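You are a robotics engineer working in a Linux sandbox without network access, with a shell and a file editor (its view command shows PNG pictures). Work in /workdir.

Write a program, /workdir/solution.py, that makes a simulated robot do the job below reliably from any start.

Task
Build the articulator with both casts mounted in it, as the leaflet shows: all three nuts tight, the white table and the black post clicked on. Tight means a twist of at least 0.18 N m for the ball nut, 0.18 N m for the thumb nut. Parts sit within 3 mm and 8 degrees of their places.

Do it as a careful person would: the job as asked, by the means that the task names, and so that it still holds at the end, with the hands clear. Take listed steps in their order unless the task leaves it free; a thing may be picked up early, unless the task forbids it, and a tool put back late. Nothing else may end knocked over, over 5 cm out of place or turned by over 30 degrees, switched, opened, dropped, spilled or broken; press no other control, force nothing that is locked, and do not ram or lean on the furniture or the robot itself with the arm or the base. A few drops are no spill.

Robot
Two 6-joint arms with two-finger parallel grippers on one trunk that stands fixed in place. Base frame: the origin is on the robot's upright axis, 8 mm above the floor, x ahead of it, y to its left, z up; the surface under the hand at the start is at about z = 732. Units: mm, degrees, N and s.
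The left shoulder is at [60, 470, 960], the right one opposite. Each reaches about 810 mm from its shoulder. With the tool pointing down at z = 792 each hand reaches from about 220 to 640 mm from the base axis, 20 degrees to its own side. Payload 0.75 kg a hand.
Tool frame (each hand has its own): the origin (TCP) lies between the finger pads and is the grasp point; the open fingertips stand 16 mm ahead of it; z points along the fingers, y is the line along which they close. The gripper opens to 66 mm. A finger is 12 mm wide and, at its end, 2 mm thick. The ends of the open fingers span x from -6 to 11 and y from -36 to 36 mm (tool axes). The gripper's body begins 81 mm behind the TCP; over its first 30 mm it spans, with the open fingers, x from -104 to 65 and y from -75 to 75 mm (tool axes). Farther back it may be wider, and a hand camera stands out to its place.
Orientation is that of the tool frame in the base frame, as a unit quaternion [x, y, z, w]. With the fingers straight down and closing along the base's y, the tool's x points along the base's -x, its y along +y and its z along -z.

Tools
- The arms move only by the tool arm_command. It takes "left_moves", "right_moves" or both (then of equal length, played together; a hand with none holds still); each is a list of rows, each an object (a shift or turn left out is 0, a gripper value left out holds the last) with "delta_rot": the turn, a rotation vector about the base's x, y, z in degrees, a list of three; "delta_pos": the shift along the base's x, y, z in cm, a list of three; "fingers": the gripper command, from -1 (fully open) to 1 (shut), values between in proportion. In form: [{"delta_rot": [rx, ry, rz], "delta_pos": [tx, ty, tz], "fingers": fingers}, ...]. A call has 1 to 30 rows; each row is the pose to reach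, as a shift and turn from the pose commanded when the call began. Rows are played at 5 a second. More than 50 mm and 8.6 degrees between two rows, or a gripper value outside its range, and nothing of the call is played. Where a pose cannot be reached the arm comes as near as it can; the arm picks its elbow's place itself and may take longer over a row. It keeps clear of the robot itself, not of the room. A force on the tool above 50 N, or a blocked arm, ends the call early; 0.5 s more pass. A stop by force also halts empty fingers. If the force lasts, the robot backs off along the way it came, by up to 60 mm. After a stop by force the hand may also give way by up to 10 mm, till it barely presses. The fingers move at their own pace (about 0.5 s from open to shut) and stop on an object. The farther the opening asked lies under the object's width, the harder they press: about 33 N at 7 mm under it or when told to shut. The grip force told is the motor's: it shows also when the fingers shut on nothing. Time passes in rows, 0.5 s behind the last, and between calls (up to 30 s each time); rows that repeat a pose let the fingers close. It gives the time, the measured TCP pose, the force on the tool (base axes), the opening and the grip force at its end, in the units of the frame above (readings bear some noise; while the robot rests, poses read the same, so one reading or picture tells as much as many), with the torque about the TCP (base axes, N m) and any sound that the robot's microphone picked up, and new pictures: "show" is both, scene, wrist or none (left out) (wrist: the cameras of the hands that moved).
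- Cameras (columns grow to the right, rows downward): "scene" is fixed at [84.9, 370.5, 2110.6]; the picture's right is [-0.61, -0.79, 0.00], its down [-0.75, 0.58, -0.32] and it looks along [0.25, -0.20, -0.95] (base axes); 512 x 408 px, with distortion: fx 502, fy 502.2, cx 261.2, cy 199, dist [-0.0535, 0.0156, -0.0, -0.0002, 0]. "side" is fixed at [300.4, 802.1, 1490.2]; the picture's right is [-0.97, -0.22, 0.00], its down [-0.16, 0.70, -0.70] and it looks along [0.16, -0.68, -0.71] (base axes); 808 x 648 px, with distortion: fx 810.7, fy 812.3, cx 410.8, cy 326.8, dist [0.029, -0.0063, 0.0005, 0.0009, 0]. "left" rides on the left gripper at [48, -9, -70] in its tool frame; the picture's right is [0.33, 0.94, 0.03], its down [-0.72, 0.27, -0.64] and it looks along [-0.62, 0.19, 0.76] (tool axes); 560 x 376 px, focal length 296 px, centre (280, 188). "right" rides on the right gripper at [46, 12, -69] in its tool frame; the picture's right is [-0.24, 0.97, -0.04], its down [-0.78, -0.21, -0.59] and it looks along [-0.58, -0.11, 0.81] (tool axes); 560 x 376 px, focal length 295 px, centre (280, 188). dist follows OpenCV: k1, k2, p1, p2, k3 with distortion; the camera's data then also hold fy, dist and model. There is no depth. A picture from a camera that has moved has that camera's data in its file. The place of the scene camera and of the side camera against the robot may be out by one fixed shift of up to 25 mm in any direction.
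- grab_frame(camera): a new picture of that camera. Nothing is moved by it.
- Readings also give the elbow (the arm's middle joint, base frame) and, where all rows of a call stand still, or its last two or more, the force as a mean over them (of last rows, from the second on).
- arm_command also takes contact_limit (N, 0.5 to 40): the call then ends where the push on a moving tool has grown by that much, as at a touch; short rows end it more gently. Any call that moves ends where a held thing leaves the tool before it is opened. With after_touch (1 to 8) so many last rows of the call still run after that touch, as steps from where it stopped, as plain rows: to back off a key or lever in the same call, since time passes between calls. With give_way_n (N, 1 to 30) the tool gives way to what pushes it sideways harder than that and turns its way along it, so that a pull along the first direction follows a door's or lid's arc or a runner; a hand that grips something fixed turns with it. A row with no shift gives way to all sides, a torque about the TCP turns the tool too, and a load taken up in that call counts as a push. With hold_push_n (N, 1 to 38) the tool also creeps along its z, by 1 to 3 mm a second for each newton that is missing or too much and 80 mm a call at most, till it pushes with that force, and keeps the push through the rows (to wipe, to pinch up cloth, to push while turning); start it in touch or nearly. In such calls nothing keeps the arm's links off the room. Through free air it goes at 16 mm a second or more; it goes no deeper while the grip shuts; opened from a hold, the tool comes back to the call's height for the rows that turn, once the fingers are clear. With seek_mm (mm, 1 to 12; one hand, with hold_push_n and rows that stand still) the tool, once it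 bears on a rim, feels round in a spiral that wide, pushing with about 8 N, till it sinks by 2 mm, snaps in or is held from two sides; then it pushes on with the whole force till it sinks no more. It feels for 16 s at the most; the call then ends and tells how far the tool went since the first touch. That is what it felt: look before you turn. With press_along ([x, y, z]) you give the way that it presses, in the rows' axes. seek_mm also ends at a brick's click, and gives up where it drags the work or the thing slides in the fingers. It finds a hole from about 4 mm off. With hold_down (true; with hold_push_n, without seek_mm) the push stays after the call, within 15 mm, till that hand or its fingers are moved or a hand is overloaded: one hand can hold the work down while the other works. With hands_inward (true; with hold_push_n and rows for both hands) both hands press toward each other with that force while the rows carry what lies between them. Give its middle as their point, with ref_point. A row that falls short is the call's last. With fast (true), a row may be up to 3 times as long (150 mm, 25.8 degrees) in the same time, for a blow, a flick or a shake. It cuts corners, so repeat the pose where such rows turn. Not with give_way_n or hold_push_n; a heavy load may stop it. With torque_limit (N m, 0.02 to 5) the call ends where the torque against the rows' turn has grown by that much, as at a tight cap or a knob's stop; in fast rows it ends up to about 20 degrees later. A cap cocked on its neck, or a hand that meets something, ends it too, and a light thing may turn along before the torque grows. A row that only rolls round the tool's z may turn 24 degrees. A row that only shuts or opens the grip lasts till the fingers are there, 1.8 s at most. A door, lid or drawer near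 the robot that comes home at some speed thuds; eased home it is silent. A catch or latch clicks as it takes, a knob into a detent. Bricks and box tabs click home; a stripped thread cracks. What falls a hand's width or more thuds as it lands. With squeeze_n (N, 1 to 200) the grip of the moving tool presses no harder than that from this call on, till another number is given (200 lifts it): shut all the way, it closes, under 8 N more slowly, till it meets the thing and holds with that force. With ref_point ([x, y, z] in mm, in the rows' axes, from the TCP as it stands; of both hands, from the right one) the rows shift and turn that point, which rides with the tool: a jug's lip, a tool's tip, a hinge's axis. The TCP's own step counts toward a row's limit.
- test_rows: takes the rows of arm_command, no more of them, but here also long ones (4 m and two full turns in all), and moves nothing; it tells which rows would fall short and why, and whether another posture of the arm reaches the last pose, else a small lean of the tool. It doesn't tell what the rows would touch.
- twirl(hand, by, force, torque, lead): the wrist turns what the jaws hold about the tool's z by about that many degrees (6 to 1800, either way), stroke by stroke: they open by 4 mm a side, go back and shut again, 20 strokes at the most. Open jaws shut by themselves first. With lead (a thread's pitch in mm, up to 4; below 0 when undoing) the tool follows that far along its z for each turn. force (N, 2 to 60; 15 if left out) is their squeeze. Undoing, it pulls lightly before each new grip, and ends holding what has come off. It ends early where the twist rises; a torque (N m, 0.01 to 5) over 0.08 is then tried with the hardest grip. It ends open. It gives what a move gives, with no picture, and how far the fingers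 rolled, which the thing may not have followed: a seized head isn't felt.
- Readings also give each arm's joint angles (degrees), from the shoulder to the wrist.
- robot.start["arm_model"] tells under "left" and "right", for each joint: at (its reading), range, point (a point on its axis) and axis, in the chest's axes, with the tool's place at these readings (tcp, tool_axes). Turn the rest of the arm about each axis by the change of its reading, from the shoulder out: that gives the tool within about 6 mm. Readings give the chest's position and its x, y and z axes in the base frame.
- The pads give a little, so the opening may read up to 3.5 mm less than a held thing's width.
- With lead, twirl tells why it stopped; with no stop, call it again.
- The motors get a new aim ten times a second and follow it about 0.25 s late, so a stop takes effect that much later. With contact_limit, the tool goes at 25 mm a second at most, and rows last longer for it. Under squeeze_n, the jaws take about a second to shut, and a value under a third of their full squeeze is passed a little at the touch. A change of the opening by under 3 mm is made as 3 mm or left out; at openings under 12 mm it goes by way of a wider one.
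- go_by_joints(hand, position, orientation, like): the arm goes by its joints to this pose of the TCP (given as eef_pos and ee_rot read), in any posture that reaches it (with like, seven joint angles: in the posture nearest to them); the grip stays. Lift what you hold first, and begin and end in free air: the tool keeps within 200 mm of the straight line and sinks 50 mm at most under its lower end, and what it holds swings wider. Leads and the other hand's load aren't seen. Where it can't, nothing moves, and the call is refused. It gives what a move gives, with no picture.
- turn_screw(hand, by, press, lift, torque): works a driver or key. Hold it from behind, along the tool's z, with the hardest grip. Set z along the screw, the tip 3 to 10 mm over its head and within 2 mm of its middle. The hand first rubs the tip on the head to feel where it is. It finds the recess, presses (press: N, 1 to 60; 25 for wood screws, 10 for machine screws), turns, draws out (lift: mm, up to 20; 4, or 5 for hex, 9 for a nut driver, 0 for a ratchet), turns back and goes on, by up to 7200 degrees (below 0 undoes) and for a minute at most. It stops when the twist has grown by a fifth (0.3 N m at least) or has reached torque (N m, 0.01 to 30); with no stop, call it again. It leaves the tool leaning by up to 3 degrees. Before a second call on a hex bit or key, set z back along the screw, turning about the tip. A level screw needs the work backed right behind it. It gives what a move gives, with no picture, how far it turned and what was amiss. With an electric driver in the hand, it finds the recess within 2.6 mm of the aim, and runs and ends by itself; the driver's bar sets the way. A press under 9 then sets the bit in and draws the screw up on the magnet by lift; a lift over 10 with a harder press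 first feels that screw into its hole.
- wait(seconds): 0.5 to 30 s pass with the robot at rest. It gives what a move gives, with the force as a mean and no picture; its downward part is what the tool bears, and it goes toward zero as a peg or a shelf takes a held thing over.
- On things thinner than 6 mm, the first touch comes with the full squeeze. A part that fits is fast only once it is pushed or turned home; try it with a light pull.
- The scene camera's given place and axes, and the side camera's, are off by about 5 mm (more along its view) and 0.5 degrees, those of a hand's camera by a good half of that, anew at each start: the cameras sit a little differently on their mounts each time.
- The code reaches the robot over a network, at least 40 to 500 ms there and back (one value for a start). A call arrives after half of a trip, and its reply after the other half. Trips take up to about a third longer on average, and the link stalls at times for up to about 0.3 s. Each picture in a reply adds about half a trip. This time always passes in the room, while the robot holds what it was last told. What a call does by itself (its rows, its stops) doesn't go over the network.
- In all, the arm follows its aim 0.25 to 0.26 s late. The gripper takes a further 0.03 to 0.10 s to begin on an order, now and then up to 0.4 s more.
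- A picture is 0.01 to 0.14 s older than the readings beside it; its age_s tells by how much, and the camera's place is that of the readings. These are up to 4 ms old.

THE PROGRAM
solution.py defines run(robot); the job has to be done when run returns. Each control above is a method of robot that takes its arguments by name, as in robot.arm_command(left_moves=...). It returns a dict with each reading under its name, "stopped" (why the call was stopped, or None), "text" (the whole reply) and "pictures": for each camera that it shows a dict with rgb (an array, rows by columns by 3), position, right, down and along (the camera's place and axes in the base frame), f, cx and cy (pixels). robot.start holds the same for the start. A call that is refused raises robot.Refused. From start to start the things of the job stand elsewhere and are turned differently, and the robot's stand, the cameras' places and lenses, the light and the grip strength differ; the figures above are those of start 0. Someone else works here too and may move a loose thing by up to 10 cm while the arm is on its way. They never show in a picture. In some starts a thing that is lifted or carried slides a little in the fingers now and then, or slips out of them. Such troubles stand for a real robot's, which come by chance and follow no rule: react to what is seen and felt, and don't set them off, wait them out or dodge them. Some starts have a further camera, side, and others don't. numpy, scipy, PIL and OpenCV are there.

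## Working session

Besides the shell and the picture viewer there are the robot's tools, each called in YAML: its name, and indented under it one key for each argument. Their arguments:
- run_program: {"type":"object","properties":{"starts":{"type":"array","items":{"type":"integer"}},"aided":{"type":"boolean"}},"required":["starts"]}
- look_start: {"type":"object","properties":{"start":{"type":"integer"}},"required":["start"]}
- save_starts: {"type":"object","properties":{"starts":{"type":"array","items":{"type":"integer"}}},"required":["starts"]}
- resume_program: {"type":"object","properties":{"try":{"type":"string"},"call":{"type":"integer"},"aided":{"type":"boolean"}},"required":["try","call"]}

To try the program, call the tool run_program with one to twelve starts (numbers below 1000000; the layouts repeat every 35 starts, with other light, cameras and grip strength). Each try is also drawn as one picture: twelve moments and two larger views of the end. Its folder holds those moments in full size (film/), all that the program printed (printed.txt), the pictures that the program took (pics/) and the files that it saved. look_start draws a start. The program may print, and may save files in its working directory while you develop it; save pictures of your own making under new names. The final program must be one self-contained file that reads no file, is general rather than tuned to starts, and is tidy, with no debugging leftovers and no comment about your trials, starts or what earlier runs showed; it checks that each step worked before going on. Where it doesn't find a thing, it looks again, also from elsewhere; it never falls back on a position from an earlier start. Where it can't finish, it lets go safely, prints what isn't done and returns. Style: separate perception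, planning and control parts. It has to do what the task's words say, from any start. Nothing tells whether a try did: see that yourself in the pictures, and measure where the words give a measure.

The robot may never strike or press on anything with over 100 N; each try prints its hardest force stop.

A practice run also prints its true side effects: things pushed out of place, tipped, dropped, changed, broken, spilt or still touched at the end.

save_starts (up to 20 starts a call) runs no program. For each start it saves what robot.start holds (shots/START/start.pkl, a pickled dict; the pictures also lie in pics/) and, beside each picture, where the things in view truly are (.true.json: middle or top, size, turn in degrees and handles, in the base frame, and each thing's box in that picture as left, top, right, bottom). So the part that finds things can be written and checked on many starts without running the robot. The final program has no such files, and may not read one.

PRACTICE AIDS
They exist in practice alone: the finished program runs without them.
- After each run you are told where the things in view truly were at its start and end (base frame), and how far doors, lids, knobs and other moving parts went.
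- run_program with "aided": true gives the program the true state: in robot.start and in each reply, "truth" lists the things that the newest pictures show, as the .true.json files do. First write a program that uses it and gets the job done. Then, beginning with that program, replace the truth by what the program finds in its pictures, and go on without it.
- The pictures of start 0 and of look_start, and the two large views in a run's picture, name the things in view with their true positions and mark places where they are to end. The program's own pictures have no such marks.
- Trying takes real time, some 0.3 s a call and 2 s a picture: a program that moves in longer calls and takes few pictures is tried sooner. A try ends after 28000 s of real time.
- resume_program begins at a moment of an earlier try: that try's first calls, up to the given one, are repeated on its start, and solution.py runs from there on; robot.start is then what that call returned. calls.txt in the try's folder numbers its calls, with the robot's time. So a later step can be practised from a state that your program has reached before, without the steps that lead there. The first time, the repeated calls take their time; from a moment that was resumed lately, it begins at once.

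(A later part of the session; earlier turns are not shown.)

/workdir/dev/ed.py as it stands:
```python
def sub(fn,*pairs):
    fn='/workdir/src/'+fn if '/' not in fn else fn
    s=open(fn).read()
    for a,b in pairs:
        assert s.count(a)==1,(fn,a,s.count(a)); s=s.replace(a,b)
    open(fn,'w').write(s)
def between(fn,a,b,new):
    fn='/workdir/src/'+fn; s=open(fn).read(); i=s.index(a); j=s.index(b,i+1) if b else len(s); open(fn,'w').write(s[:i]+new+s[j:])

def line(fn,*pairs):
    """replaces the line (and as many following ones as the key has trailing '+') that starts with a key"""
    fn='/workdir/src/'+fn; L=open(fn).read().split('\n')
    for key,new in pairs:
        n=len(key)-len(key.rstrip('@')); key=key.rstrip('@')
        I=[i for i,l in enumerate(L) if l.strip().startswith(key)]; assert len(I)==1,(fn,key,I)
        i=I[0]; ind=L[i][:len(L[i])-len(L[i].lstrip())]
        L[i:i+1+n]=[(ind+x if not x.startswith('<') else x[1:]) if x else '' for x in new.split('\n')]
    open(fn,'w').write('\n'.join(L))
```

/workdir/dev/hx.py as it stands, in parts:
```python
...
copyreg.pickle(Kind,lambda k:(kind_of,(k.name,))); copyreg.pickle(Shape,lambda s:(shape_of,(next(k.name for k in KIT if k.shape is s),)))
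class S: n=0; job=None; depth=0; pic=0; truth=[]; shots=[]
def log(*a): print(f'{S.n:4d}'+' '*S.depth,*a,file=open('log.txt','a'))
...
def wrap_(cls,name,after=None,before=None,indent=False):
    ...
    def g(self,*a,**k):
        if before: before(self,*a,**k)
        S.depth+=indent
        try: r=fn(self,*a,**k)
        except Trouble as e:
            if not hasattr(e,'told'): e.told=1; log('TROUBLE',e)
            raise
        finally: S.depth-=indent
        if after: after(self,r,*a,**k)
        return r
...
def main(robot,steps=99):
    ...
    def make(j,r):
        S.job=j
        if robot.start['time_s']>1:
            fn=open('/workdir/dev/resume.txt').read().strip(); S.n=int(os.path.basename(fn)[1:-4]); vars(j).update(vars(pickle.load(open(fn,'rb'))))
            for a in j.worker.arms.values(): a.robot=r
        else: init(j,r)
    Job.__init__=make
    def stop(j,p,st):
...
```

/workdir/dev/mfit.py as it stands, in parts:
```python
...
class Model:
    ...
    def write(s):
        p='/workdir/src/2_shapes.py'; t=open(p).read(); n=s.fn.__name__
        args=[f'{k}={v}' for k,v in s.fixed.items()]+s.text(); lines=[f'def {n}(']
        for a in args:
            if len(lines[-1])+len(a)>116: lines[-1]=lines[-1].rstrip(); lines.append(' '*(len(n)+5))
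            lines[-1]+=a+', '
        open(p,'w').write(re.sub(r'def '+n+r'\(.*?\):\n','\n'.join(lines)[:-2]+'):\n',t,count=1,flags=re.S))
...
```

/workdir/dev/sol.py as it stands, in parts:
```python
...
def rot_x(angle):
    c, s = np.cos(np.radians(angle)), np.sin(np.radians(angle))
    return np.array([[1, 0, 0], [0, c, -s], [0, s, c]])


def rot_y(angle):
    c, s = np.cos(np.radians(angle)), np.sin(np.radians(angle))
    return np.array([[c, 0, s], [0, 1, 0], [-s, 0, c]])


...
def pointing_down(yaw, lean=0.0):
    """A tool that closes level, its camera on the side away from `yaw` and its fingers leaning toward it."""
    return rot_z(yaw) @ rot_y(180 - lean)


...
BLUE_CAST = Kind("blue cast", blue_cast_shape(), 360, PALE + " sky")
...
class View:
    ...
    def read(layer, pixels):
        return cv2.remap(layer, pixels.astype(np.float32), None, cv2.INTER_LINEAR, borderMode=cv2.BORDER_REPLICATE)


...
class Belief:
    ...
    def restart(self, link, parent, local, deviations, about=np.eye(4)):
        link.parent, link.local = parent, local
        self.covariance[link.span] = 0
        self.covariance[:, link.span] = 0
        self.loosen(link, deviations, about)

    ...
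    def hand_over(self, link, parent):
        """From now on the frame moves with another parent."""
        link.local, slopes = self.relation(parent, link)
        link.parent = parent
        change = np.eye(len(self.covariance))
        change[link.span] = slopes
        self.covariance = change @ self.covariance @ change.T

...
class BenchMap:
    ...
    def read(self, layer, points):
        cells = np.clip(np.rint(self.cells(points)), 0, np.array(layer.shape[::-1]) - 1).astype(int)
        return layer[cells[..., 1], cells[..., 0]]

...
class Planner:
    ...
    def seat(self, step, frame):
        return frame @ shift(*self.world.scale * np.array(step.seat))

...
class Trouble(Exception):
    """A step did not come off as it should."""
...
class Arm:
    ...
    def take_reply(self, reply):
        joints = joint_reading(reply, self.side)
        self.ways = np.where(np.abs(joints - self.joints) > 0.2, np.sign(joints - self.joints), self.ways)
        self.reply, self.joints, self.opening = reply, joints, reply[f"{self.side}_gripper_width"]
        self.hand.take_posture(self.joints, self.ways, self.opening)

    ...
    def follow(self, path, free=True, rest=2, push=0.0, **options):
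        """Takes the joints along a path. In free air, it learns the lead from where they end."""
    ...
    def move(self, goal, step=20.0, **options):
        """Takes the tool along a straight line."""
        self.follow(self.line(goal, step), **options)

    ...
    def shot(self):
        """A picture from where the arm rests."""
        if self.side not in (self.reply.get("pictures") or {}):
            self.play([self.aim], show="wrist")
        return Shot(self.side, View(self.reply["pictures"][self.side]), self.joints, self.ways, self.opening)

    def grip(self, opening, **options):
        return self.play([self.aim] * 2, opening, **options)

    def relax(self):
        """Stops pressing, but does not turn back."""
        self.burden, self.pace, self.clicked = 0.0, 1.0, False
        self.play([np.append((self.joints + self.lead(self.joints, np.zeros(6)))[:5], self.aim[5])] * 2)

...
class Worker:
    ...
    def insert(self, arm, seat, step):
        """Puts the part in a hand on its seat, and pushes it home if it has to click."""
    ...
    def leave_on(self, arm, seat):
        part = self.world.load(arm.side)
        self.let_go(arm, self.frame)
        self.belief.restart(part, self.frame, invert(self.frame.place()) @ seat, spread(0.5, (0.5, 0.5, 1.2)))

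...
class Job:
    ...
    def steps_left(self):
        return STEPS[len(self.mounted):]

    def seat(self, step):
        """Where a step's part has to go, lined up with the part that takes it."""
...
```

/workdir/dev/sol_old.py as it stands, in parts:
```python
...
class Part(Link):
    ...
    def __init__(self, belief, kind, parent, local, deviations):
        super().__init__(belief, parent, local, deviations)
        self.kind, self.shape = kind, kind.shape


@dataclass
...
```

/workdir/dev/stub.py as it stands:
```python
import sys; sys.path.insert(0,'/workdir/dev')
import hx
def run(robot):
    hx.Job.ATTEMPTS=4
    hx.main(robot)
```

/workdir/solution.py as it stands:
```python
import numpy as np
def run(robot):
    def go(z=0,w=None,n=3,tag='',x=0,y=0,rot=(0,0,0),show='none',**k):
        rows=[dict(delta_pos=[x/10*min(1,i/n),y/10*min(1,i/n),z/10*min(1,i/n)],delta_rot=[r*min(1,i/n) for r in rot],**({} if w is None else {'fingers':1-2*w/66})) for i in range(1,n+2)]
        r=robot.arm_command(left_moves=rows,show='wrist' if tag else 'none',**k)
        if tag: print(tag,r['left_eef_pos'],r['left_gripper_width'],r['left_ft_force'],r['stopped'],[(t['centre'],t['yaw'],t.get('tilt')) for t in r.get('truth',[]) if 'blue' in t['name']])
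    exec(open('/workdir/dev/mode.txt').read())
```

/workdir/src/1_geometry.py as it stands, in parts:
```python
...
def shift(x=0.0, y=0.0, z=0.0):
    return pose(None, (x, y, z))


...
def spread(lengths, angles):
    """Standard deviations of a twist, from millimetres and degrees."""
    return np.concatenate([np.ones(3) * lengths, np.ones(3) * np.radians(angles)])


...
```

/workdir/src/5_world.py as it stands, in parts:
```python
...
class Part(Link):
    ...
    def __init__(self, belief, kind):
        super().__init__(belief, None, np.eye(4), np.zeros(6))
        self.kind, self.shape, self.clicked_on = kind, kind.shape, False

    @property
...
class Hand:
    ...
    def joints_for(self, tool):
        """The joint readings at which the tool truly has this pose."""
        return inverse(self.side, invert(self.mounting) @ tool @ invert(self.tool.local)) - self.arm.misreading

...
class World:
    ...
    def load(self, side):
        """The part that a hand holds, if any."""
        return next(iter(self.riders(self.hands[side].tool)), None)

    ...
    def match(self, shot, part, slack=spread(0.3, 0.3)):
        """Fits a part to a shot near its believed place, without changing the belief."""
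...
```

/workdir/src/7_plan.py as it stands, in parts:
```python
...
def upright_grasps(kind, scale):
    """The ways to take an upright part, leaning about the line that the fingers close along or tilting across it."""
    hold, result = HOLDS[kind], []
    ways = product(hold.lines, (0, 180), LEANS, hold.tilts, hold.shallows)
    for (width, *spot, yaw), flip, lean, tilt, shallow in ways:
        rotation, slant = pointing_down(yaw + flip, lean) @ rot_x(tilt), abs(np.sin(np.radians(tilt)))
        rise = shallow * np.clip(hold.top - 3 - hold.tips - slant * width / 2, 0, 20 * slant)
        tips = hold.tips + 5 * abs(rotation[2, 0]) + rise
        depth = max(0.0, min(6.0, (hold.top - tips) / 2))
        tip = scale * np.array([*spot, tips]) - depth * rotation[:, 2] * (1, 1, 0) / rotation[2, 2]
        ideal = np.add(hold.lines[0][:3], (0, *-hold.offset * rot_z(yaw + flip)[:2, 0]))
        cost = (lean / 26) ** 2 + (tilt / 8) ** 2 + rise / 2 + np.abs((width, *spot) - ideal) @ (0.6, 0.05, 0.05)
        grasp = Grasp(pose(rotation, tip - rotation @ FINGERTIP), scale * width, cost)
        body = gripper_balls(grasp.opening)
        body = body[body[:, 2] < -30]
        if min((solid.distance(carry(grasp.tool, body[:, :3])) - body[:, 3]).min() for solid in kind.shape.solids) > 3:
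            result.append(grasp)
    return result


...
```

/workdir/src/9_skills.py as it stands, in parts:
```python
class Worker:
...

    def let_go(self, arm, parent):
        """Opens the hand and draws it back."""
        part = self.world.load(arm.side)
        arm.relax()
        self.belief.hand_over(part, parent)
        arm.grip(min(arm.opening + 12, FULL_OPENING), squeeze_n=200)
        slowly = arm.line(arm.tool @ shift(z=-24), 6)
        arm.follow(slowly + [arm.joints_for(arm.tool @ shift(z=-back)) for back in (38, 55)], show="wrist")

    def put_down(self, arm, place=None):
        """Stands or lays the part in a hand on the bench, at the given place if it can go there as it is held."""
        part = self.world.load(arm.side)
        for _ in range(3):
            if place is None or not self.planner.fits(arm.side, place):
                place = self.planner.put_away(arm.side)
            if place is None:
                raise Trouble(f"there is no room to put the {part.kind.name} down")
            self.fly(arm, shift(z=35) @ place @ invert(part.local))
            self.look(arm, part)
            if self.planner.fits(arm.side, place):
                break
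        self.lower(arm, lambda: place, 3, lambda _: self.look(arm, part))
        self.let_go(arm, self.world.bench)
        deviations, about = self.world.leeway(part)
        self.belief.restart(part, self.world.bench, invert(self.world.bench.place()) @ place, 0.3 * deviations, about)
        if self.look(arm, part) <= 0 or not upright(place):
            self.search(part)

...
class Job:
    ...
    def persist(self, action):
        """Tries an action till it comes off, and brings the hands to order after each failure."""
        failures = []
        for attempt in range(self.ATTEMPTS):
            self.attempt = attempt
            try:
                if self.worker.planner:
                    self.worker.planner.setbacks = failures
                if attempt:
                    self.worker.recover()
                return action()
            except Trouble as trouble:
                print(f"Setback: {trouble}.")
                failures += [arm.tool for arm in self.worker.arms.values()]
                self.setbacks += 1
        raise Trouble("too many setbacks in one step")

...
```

```bash
cd /workdir && grep -n "def pointing_down" -A4 src/1_geometry.py; cd dev; (OPENBLAS_NUM_THREADS=1 timeout 280 python tp.py 18 3 7 12 21 > /tmp/tp_old1.txt 2>&1 &  OPENBLAS_NUM_THREADS=1 timeout 280 python tp.py 30 15 17 4 9 > /tmp/tp_old2.txt 2>&1; wait); cat /tmp/tp_old?.txt | cut -c1-230
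python - <<'E'
from ed import *
sub('5_world.py',('''        self.kind, self.shape, self.clicked_on = kind, kind.shape, False
''','''        self.kind, self.shape = kind, kind.shape
        self.clicked_on = self.clingy = False
'''))
between('9_skills.py','    def let_go(','    def put_down(','''    def let_go(self, arm, parent):
        """Opens the hand and draws it back. If the part has clung to a finger before, that is first stripped off it."""
        part, width = self.world.load(arm.side), arm.opening
        held, opening = part.local, min(width + 12, FULL_OPENING)
        arm.relax()
        self.belief.hand_over(part, parent)
        if part.clingy:
            arm.grip(width + 4)
            arm.move(shift(z=-4) @ arm.tool, 2, free=False)
        arm.grip(opening, squeeze_n=200)
        slowly = arm.line(arm.tool @ shift(z=-24), 6)
        arm.follow(slowly + [arm.joints_for(arm.tool @ shift(z=-back)) for back in (38, 55)], show="wrist")
        fit = self.world.match(arm.shot(), part, spread(1.0, 1.5))
        if fit and fit.quality > 0.45:
            return
        arm.grip(0, squeeze_n=HOLDS[part.kind].squeeze)
        if abs(arm.opening - width) < 3:
            part.clingy = True
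            self.belief.restart(part, arm.hand.tool, held, spread(1.0, 2.0))
            raise Trouble(f"the {part.kind.name} clings to a finger")
        arm.grip(opening, squeeze_n=200)

''')
E
```

```text
134:def pointing_down(yaw, lean=0.0):
135-    """A tool that closes level, its camera on the side away from `yaw` and its fingers leaning toward it."""
136-    return rot_z(yaw) @ rot_y(180 - lean)
137-
138-
18 33s 11s [400. -60.] 165 fra:r0d40 col:r0 col:l-22 bar:l30t-4 nut:r0 nut:l8>r0 bla:r-8 tab:l8 yel:r8t10(9) bit:r0 blu:r-8t5 red:r0 arm:l38(6) nut:l0>r0 pos:r22>r45>r0 pin:l15
3 70s 9s [ 430. -120.] 180 fra:r-15d95 col:r0 col:r15 bar:l8(8)>r0 nut:l15>r0 nut:l-8>r0 bla:r-8 tab:l22 yel:r0t10(8) bit:r0 blu:r0 red:r0 arm:l8>r8 nut:l-22>r0 pos:l15>l45>r0 pin:r-15
7 56s 10s [ 310. -110.] 90 fra:r30(7)d50 col:r0 col:l0 bar:l8 nut:l-8>r0 nut:l0 bla:r0 tab:r0 yel:r0t10(8) bit:r0 blu:r0 red:r0 arm:l15(9) nut:l0>r0 pos:l46t13(23)>r0 pin:r15
12 10s 2s [300. -20.] 45 fra:r0d0 col:l30 col:l30 bar:l22t5 nut:l0 nut:l0 bla:r0 tab:r15 yel:r0t10(7) bit:r0 blu:r-8 red:r0 arm:l0 nut:l0 pos:l49>l0 pin:l15
21 53s 8s [ 330. -110.] -150 fra:r-8d85 col:r0 col:l38 bar:l41t19(45)>r0 nut:l-8>r0 nut:l8>r0 bla:r0 tab:l8 yel:r0t10(7) bit:r0 blu:r8 red:r-8 arm:l30 nut:l0>r0 pos:r-30>r45>r0 pin:l15
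30 22s 12s [310. -10.] 105 fra:l-8d35 col:l8 col:l0 bar:l0 nut:r0 nut:l0 bla:r-8 tab:l-8 yel:r0t10(7) bit:r-8t-5 blu:r0 red:r30 arm:l0 nut:l-15>l0 pos:l22>l45>l0 pin:l8
15 48s 7s [360.  40.] 0 fra:l-15d115 col:l0 col:l-15 bar:l0 nut:l15>l0 nut:l0 bla:r8 tab:l0 yel:r8t-10(10) bit:r8 blu:r46t-10(16)>r-8 red:l38(6) arm:l0 nut:l38(7)>l0 pos:l-8>l45>l0 pin:l-8
17 18s 6s [290. -50.] 90 fra:r0d0 col:l22 col:l0 bar:l0 nut:l-30>r0 nut:l0 bla:r-8 tab:l-15t-13(11) yel:r0t10(7) bit:r0 blu:r22 red:r0 arm:l-8 nut:l-22>r0 pos:l45>l0 pin:l15
4 21s 3s [330.  60.] 60 fra:l0d0 col:l0 col:l-8 bar:l0 nut:l0 nut:l0 bla:l-8 tab:l-8 yel:l-16t-17(12) bit:r8 blu:r8 red:r-15 arm:l0 nut:r22>l0 pos:r46t10(15)>l0 pin:l0
9 8s 4s [270. -50.] 75 fra:r-8d0 col:r-8 col:r0 bar:l-8t18(16) nut:r-8>l0 nut:l0 bla:r-8 tab:l8 yel:r15t10(12) bit:r0 blu:r-15 red:r-30 arm:l0 nut:r30>r0 pos:r45>r0 pin:r0
```

```bash
cd /workdir/dev; python - <<'E'
from ed import *
sub('7_plan.py',('''        rotation, slant = pointing_down(yaw + flip, lean) @ rot_x(tilt), abs(np.sin(np.radians(tilt)))
''','''        rotation, slant = pointing_down(yaw + flip) @ rot_x(tilt) @ rot_y(-lean), abs(np.sin(np.radians(tilt)))
'''))
E
../build.sh; (OPENBLAS_NUM_THREADS=1 timeout 400 python tp.py 18 3 7 12 21 > /tmp/tp_new1.txt 2>&1 &  OPENBLAS_NUM_THREADS=1 timeout 400 python tp.py 30 15 17 4 9 23 > /tmp/tp_new2.txt 2>&1; wait); cat /tmp/tp_new?.txt | tr ' ' '\n' | grep "^[0-9]*$\|(\|FAIL" | tr '\n' ' '; cd ..; cp dev/stub.py solution.py; echo /workdir/runs/044_start153/s439.pkl > dev/resume.txt; python - <<'E'
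s=open('/workdir/dev/hx.py').read()
s=s.replace("            for a in j.worker.arms.values(): a.robot=r\n        else","            for a in j.worker.arms.values(): a.robot=r\n            for p in j.world.kit: p.clingy=getattr(p,'clingy',False)\n        else")
open('/workdir/dev/hx.py','w').write(s)
E
```

```text
18 165 yel:r8t10(9) arm:l38(6) 3 180 bar:l8(8)>r0 yel:r0t10(8) 7 90 fra:r30(7)d50 yel:r0t-10(8) arm:l15(9) pos:l46t13(23)>r0 12 45 yel:r0t10(7) 21 bar:l22t24(68)>r0 yel:r0t10(7) 30 105 yel:r0t10(7) 15  0 yel:r15t-14(9) blu:r45t-18(19)>r-8 red:l38(6) nut:l38(7)>l0 17 90 tab:l-8t-13(12) yel:r0t10(7) 4  60 yel:l-15t-18(12) pos:r46t10(15)>l0 9 75 bar:l-8t18(16) yel:r-8t10(12) 23  yel:r0t10(8) bit:r-8t-5(7) 
```

resume_program:
  try: "044_start153"
  call: 439
  aided: true

```text
start 153: the program ran to its end; ended at 1796 s after 234 calls; force stops 0; side effects: none; picture: runs/046_start153/film.png
truly, at the start (base frame, mm): articulator frame middle [490.0, 10.0, 795.0], turned 147.0 degrees; column middle [502.0, 378.0, 778.0], turned 15.0 degrees; column middle [301.0, 115.0, 778.0], turned -168.0 degrees; cross bar middle [634.0, 193.0, 769.0], turned 100.0 degrees; black mounting plate middle [392.0, -212.0, 754.0], turned 65.0 degrees; yellow mounted cast middle [240.0, -218.0, 765.0], turned 149.0 degrees; wax bite middle [302.0, -115.0, 767.0], turned -81.0 degrees; blue mounted cast middle [560.0, -269.0, 767.0], turned 166.0 degrees; red mounting plate middle [333.0, -353.0, 760.0], turned 117.0 degrees; upper arm middle [506.0, 247.0, 774.0], turned -138.0 degrees; incisal pin middle [407.0, 215.0, 809.0], turned -97.0 degrees; ball nut middle [364.0, 40.0, 760.0], turned -34.0 degrees; ball nut middle [368.0, 417.0, 760.0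], turned -169.0 degrees; pin table middle [647.0, 319.0, 753.0], turned -65.0 degrees; thumb nut middle [351.0, -25.0, 754.0], turned 3.0 degrees; prop post middle [297.0, 180.0, 753.0], turned -5.0 degrees
truly, at the end (base frame, mm): articulator frame middle [404.0, 84.0, 795.0], turned 13.0 degrees; column middle [441.0, 148.0, 793.0], turned -32.0 degrees; column middle [342.0, 125.0, 793.0], turned -141.0 degrees; cross bar middle [391.0, 137.0, 829.0], turned 13.0 degrees; black mounting plate middle [403.0, 86.0, 769.0], turned -167.0 degrees; yellow mounted cast middle [403.0, 86.0, 789.0], turned 12.0 degrees; wax bite middle [403.0, 86.0, 807.0], turned 11.0 degrees; blue mounted cast middle [403.0, 86.0, 828.0], turned 10.0 degrees; red mounting plate middle [403.0, 86.0, 857.0], turned 10.0 degrees; upper arm middle [403.0, 86.0, 862.0], turned 13.0 degrees; incisal pin middle [415.0, 35.0, 827.0], turned -107.0 degrees; ball nut middle [342.0, 125.0, 846.0], turned -164.0 degrees; ball nut middle [441.0, 148.0, 846.0], turned 73.0 degrees; pin table middle [415.0, 35.0, 768.0], turned -53.0 degrees; thumb nut middle [403.0, 86.0, 869.0], turned -82.0 degrees; prop post middle [392.0, 136.0, 879.0], turned -86.0 degrees
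The articulator is built.
```

```bash
cd /workdir; grep -h "pick .* cross bar" runs/04[1-4]*/log.txt | sed 's/ q \[.*//; s/ *[0-9]* *pick//; s/cross bar//' | tr '\n' ';'; N=$(grep "DUMP == cross bar" runs/044_start156/log.txt | head -1 | awk '{print $1}'); echo; W=130 ./lg 4_start156 $N $((N+12)); cat > dev/e_stick2.py <<'E'
import sys; sys.path.insert(0,'/workdir/dev')
import hx,pickle,glob
from sol import *
def run(robot):
    r='/workdir/runs/044_start153'; adv=Job.advance; st={}
    def first(j):
        if st: return adv(j)
        st[1]=1; W0=pickle.load(open(sorted(glob.glob(r+'/w0471_0.pkl'))[0],'rb'))[0]; A=np.loadtxt(r+'/aims.txt'); A=A[A[:,0]<=475]
        for s,a in j.worker.arms.items(): a.take_reply(robot.start); a.aim=A[A[:,1]==(s=='left')][-1,3:9]
        a=j.worker.arms['left']; p=j.world.part(BLUE_CAST); j.world.belief.restart(p,a.hand.tool,W0.part(BLUE_CAST).local,spread(.3,.5))
        j.worker.leave_on(a,j.seat(j.steps_left[0])); print('no cling'); adv(j)
    Job.advance=first
    hx.main(robot,11)
E
cp dev/e_stick2.py solution.py
```

```text
 left  lean 24 tilt 22; right  lean 15 tilt -0; left  lean -0 tilt 0; left  lean -0 tilt -0; left  lean 15 tilt -0; left  lean -0 tilt 0; left  lean -0 tilt 0; left  lean 0 tilt -0; left  lean -0 tilt -0; left  lean 0 tilt 10; left  lean -0 tilt 0; left  lean 8 tilt 10; left  lean -0 tilt -0; left  lean 8 tilt -0; left  lean 30 tilt -5; right  lean 38 tilt -8; left  lean 15 tilt 5; left  lean 8 tilt 5; left  lean 22 tilt 5; left  lean 22 tilt 5; left  lean 8 tilt -0; left  lean 15 tilt -0; left  lean 39 tilt -11; left  lean 45 tilt -7; left  lean -31 tilt 12; left  lean 31 tilt 12; right  lean 0 tilt -0; left  lean -0 tilt 0;
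 87 look frame 0.52 bel (382.1 -71.7 796.5) y121 t0 | d (0.9 0.7 0.5) y120 t0
 87 look column 0.20 bel (304 -54.1 795.4) y-45 t0.2 | d (2 0.1 0.6) y115 t0 inframe (51.7 54.7 16) loc (53.3 54.7 15.5)
 87 DUMP == cross bar t 289.1 real 552
 87 pick left cross bar lean 15 tilt -0 q [-27. 54. 59. -12. 62. 77.]
 88 look cross bar 0.45 bel (549.3 161.5 766.7) y83 t0.4 | d (1.7 -0.5 -0.7) y82 t0
 89 look cross bar 0.47 bel (549.3 161.5 766.8) y83 t0.5 | d (1.7 -0.5 -0.8) y82 t0
 89 settle (0.6 -0.2 1.4)
 91 settle (0.1 0.1 -1.2)
 92 shut 22 F(0.4 1.1 0) T05 w21 tip(551.7 180.2 763)
 93 burden 1.3 
 93 look cross bar 0.20 bel (549.9 162.3 793.2) y83 t1.3 | d (2.1 -0.3 -1.2) y83 t0
 93 insert
 93 hover
 94 look cross bar 0.23 bel (331.7 -102.4 884.1) y121 t0.7 | d (1.3 0.4 -0.1) y120 t1
 94 look frame 0.15 bel (382.3 -72 796.6) y121 t0 | d (0.7 1 0.4) y120 t0
 95 look cross bar 0.20 bel (333.4 -103 864.3) y121 t0.3 | d (1.6 0 -0.3) y120 t1
 95 look frame 0.16 bel (382.4 -72 796.6) y121 t0 | d (0.6 1 0.4) y120 t0
 97 settle (-0.1 0.1 -0.3)
 99 look cross bar 0.17 bel (333 -102.3 844) y121 t0.1 | d (2 0.3 -1) y120 t1
```

resume_program:
  try: "044_start153"
  call: 475
  aided: true

```text
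start 153: the program ran to its end; ended at 1257 s after 4 calls; force stops 0; side effects: arti cast high is still touched; picture: runs/047_start153/film.png
truly, at the start (base frame, mm): articulator frame middle [490.0, 10.0, 795.0], turned 147.0 degrees; column middle [502.0, 378.0, 778.0], turned 15.0 degrees; column middle [301.0, 115.0, 778.0], turned -168.0 degrees; cross bar middle [634.0, 193.0, 769.0], turned 100.0 degrees; black mounting plate middle [392.0, -212.0, 754.0], turned 65.0 degrees; yellow mounted cast middle [240.0, -218.0, 765.0], turned 149.0 degrees; wax bite middle [302.0, -115.0, 767.0], turned -81.0 degrees; blue mounted cast middle [560.0, -269.0, 767.0], turned 166.0 degrees; red mounting plate middle [333.0, -353.0, 760.0], turned 117.0 degrees; upper arm middle [506.0, 247.0, 774.0], turned -138.0 degrees; incisal pin middle [407.0, 215.0, 809.0], turned -97.0 degrees; ball nut middle [364.0, 40.0, 760.0], turned -34.0 degrees; ball nut middle [368.0, 417.0, 760.0], turned -169.0 degrees; pin table middle [647.0, 319.0, 753.0], turned -65.0 degrees; thumb nut middle [351.0, -25.0, 754.0], turned 3.0 degrees; prop post middle [297.0, 180.0, 753.0], turned -5.0 degrees
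truly, at the end (base frame, mm): articulator frame middle [404.0, 84.0, 795.0], turned 13.0 degrees; column middle [441.0, 148.0, 793.0], turned -32.0 degrees; column middle [342.0, 125.0, 793.0], turned -141.0 degrees; cross bar middle [391.0, 137.0, 829.0], turned 14.0 degrees; black mounting plate middle [403.0, 86.0, 769.0], turned -167.0 degrees; yellow mounted cast middle [403.0, 86.0, 789.0], turned 13.0 degrees; wax bite middle [403.0, 86.0, 807.0], turned 13.0 degrees; blue mounted cast middle [402.0, 86.0, 885.0], turned 12.0 degrees; red mounting plate middle [333.0, -353.0, 760.0], turned 117.0 degrees; upper arm middle [506.0, 247.0, 774.0], turned -138.0 degrees; incisal pin middle [407.0, 215.0, 809.0], turned -97.0 degrees; ball nut middle [342.0, 125.0, 846.0], turned -164.0 degrees; ball nut middle [441.0, 148.0, 846.0], turned 73.0 degrees; pin table middle [415.0, 36.0, 768.0], turned -53.0 degrees; thumb nut middle [351.0, -25.0, 754.0], turned 3.0 degrees; prop post middle [297.0, 180.0, 753.0], turned -5.0 degrees
CRASH
```

```bash
cd /workdir; W=140 ./lg 7_start153 0 9999 "settle\|burden\|hover\|look frame" | head -44
```

```text
 439 DUMP == blue cast t 1158.8 real 0
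 439 let_go
 443 CRASH ev/sol.py", line 2781, in persist
 return action()
 File "/workdir/dev/hx.py", line 47, in g
 try: r=fn(self,*a,**k)
 ~~^^^^^^^^^^^^^
 File "solution.py", line 11, in first
 j.worker.leave_on(a,j.seat(j.steps_left[0])); print('no cling'); adv(j)
 ~~~~~~~~~~~~~~~~~^^^^^^^^^^^^^^^^^^^^^^^^^^^
 File "/workdir/dev/sol.py", line 2478, in leave_on
 self.let_go(arm, self.frame)
 ~~~~~~~~~~~^^^^^^^^^^^^^^^^^
 File "/workdir/dev/hx.py", line 47, in g
 try: r=fn(self,*a,**k)
 ~~^^^^^^^^^^^^^
 File "/workdir/dev/sol.py", line 2413, in let_go
 arm.grip(0, squeeze_n=HOLDS[part.kind].squeeze)
 ~~~~~~~~^^^^^^^^^^^^^^^^^^^^^^^^^^^^^^^^^^^^^^^
 File "/workdir/dev/hx.py", line 52, in g
 if after: after(self,r,*a,**k)
 ~~~~~^^^^^^^^^^^^^^^
 File "/workdir/dev/hx.py", line 78, in <lambda>
 wrap_(Worker,'close_on',before=lambda s,a,p,g:setattr(S,'gw',g.width)); wrap_(Arm,'grip',lambda a,r,o,**k:log('shut',round(S.gw,1),ft(a)) i
 ^^^^
AttributeError: type object 'S' has no attribute 'gw'
```

```bash
cd /workdir; sed -i 's/^class S: n=0;/class S: gw=0; n=0;/' dev/hx.py
```

```text
(no output)
```

resume_program:
  try: "044_start153"
  call: 475
  aided: true

```text
start 153: the program ran to its end; ended at 1381 s after 58 calls; force stops 0; side effects: none; picture: runs/048_start153/film.png
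truly, at the start (base frame, mm): articulator frame middle [490.0, 10.0, 795.0], turned 147.0 degrees; column middle [502.0, 378.0, 778.0], turned 15.0 degrees; column middle [301.0, 115.0, 778.0], turned -168.0 degrees; cross bar middle [634.0, 193.0, 769.0], turned 100.0 degrees; black mounting plate middle [392.0, -212.0, 754.0], turned 65.0 degrees; yellow mounted cast middle [240.0, -218.0, 765.0], turned 149.0 degrees; wax bite middle [302.0, -115.0, 767.0], turned -81.0 degrees; blue mounted cast middle [560.0, -269.0, 767.0], turned 166.0 degrees; red mounting plate middle [333.0, -353.0, 760.0], turned 117.0 degrees; upper arm middle [506.0, 247.0, 774.0], turned -138.0 degrees; incisal pin middle [407.0, 215.0, 809.0], turned -97.0 degrees; ball nut middle [364.0, 40.0, 760.0], turned -34.0 degrees; ball nut middle [368.0, 417.0, 760.0], turned -169.0 degrees; pin table middle [647.0, 319.0, 753.0], turned -65.0 degrees; thumb nut middle [351.0, -25.0, 754.0], turned 3.0 degrees; prop post middle [297.0, 180.0, 753.0], turned -5.0 degrees
truly, at the end (base frame, mm): articulator frame middle [404.0, 84.0, 795.0], turned 13.0 degrees; column middle [441.0, 148.0, 793.0], turned -32.0 degrees; column middle [342.0, 125.0, 793.0], turned -141.0 degrees; cross bar middle [391.0, 137.0, 829.0], turned 14.0 degrees; black mounting plate middle [403.0, 86.0, 769.0], turned -167.0 degrees; yellow mounted cast middle [403.0, 87.0, 789.0], turned 13.0 degrees; wax bite middle [403.0, 87.0, 807.0], turned 13.0 degrees; blue mounted cast middle [403.0, 86.0, 828.0], turned 14.0 degrees; red mounting plate middle [403.0, 86.0, 857.0], turned 13.0 degrees; upper arm middle [506.0, 247.0, 774.0], turned -138.0 degrees; incisal pin middle [407.0, 215.0, 809.0], turned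 -97.0 degrees; ball nut middle [342.0, 125.0, 846.0], turned -164.0 degrees; ball nut middle [441.0, 148.0, 846.0], turned 73.0 degrees; pin table middle [415.0, 36.0, 768.0], turned -53.0 degrees; thumb nut middle [351.0, -25.0, 754.0], turned 3.0 degrees; prop post middle [297.0, 180.0, 753.0], turned -5.0 degrees
Setback: the blue cast clings to a finger.
```

```bash
cd /workdir; W=140 ./lg 8_start153 0 9999 "settle\|burden\|hover\|look frame" | head -32
```

```text
 439 DUMP == blue cast t 1158.8 real 0
 439 let_go
 443 shut 0 F(-1.4 0.5 -6.1) T0.01 w44.4 tip(408.9 83.7 877.7)
 443 TROUBLE the blue cast clings to a finger
 443 recover
 444 put_down
 445 look blue cast 0.22 bel (287.3 2.2 803.2) y-1 t1.4 | d (-5.3 1.8 0.8) y0 t2
 446 look blue cast 0.20 bel (288 -0.2 776.2) y0 t0.1 | d (-6 2.2 0.8) y1 t1
 453 lower True (0.8 -1.9 -0.8) lean -0 tilt 1 F(-1.3 5.3 4.5) T05 w44.2 tip(288.5 -1.5 760.1)
 453 let_go
 458 look blue cast 0.41 bel (288.4 -1.5 767.7) y1 t0 | d (-5.4 2.5 -0.7) y1 t0
 458 DUMP == blue cast t 1282.7 real 29
 459 look wax bite 0.31 bel (409.1 83.9 806) y12 t0.1 | d (-6.1 2.1 1) y13 t0 inframe (-0.5 -0.2 58.4) loc (-0.1 0.2 56.7)
 459 pick left blue cast lean 8 tilt -0 q [-61. 49. 68. -8. 69. 119.]
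 461 look blue cast 0.40 bel (288.7 -1.3 767.6) y1 t0 | d (-5.7 2.3 -0.6) y1 t0
 462 look blue cast 0.36 bel (288.7 -1.3 767.6) y1 t0 | d (-5.7 2.3 -0.6) y1 t0
 467 shut 45.5 F(-3.4 7.3 4.8) T0 w44.5 tip(286.5 -1 760.9)
 468 look blue cast 0.19 bel (288.1 -1.3 795.9) y0 t1 | d (-5.1 2.3 0.1) y1 t0
 468 insert
 469 look blue cast 0.21 bel (408.6 84.1 869.1) y13 t0.4 | d (-5.6 2.9 -0.1) y13 t1
 470 look blue cast 0.19 bel (410.5 82.9 841.3) y13 t0.2 | d (-5.5 3.1 0.7) y14 t1
 474 lower True (-0.6 -0.4 -0.4) lean 8 tilt 1 F(0.8 0.2 3.8) T03 w44.5 tip(407.2 82.6 822.3)
 474 let_go
 479 look blue cast 0.22 bel (409.4 83 828.5) y14 t0.4 | d (-6.4 3 0.5) y14 t0 inframe (-0.5 0.4 64.1) loc (-0.1 -0.4 63.3)
 479 DUMP == red plate t 1333.1 real 69
 479 pick right red plate lean -30 tilt 0 q [ 14. 34. 108. 14. 68. 11.]
 482 look red plate 0.62 bel (337.4 -355.9 760.5) y116 t0 | d (-4.4 2.9 -0.5) y117 t0
 483 look red plate 0.65 bel (337.4 -355.9 760.5) y116 t0 | d (-4.4 2.9 -0.5) y117 t0
 485 shut 49.9 F(-0.2 -0.3 2.9) T0.06 w49 tip(336.6 -356 750.8)
 486 look red plate 0.35 bel (335.4 -355.8 789.4) y116 t1.1 | d (-4.4 1.8 -0.4) y117 t1
 486 insert
 488 look red plate 0.32 bel (411.7 84.9 900.2) y13 t1 | d (-6.7 3.1 0.8) y15 t1
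```

```bash
cd /workdir/dev; python - <<'E'
from ed import *
sub('9_skills.py',('''            except Trouble as trouble:
                print(f"Setback: {trouble}.")''','''            except (Trouble, ValueError, cv2.error) as trouble:  # the last two come of a picture that cannot be fitted
                print(f"Setback: {trouble}.")'''))
sub('/workdir/dev/hx.py',('''            raise
        finally: S.depth-=indent''','''            raise
        except Exception as e:
            if not hasattr(e,'told'): e.told=1; log('ERROR',traceback.format_exc()[-900:])
            raise
        finally: S.depth-=indent'''))
E
cd ..; ./build.sh; cp dev/stub.py solution.py; rm -f dev/resume.txt; python dev/lint.py | tail -5; df -h /workdir | tail -1
```

```text
2810 lines; 0 long
/dev/vda        252G   29G   53G  35% /
```

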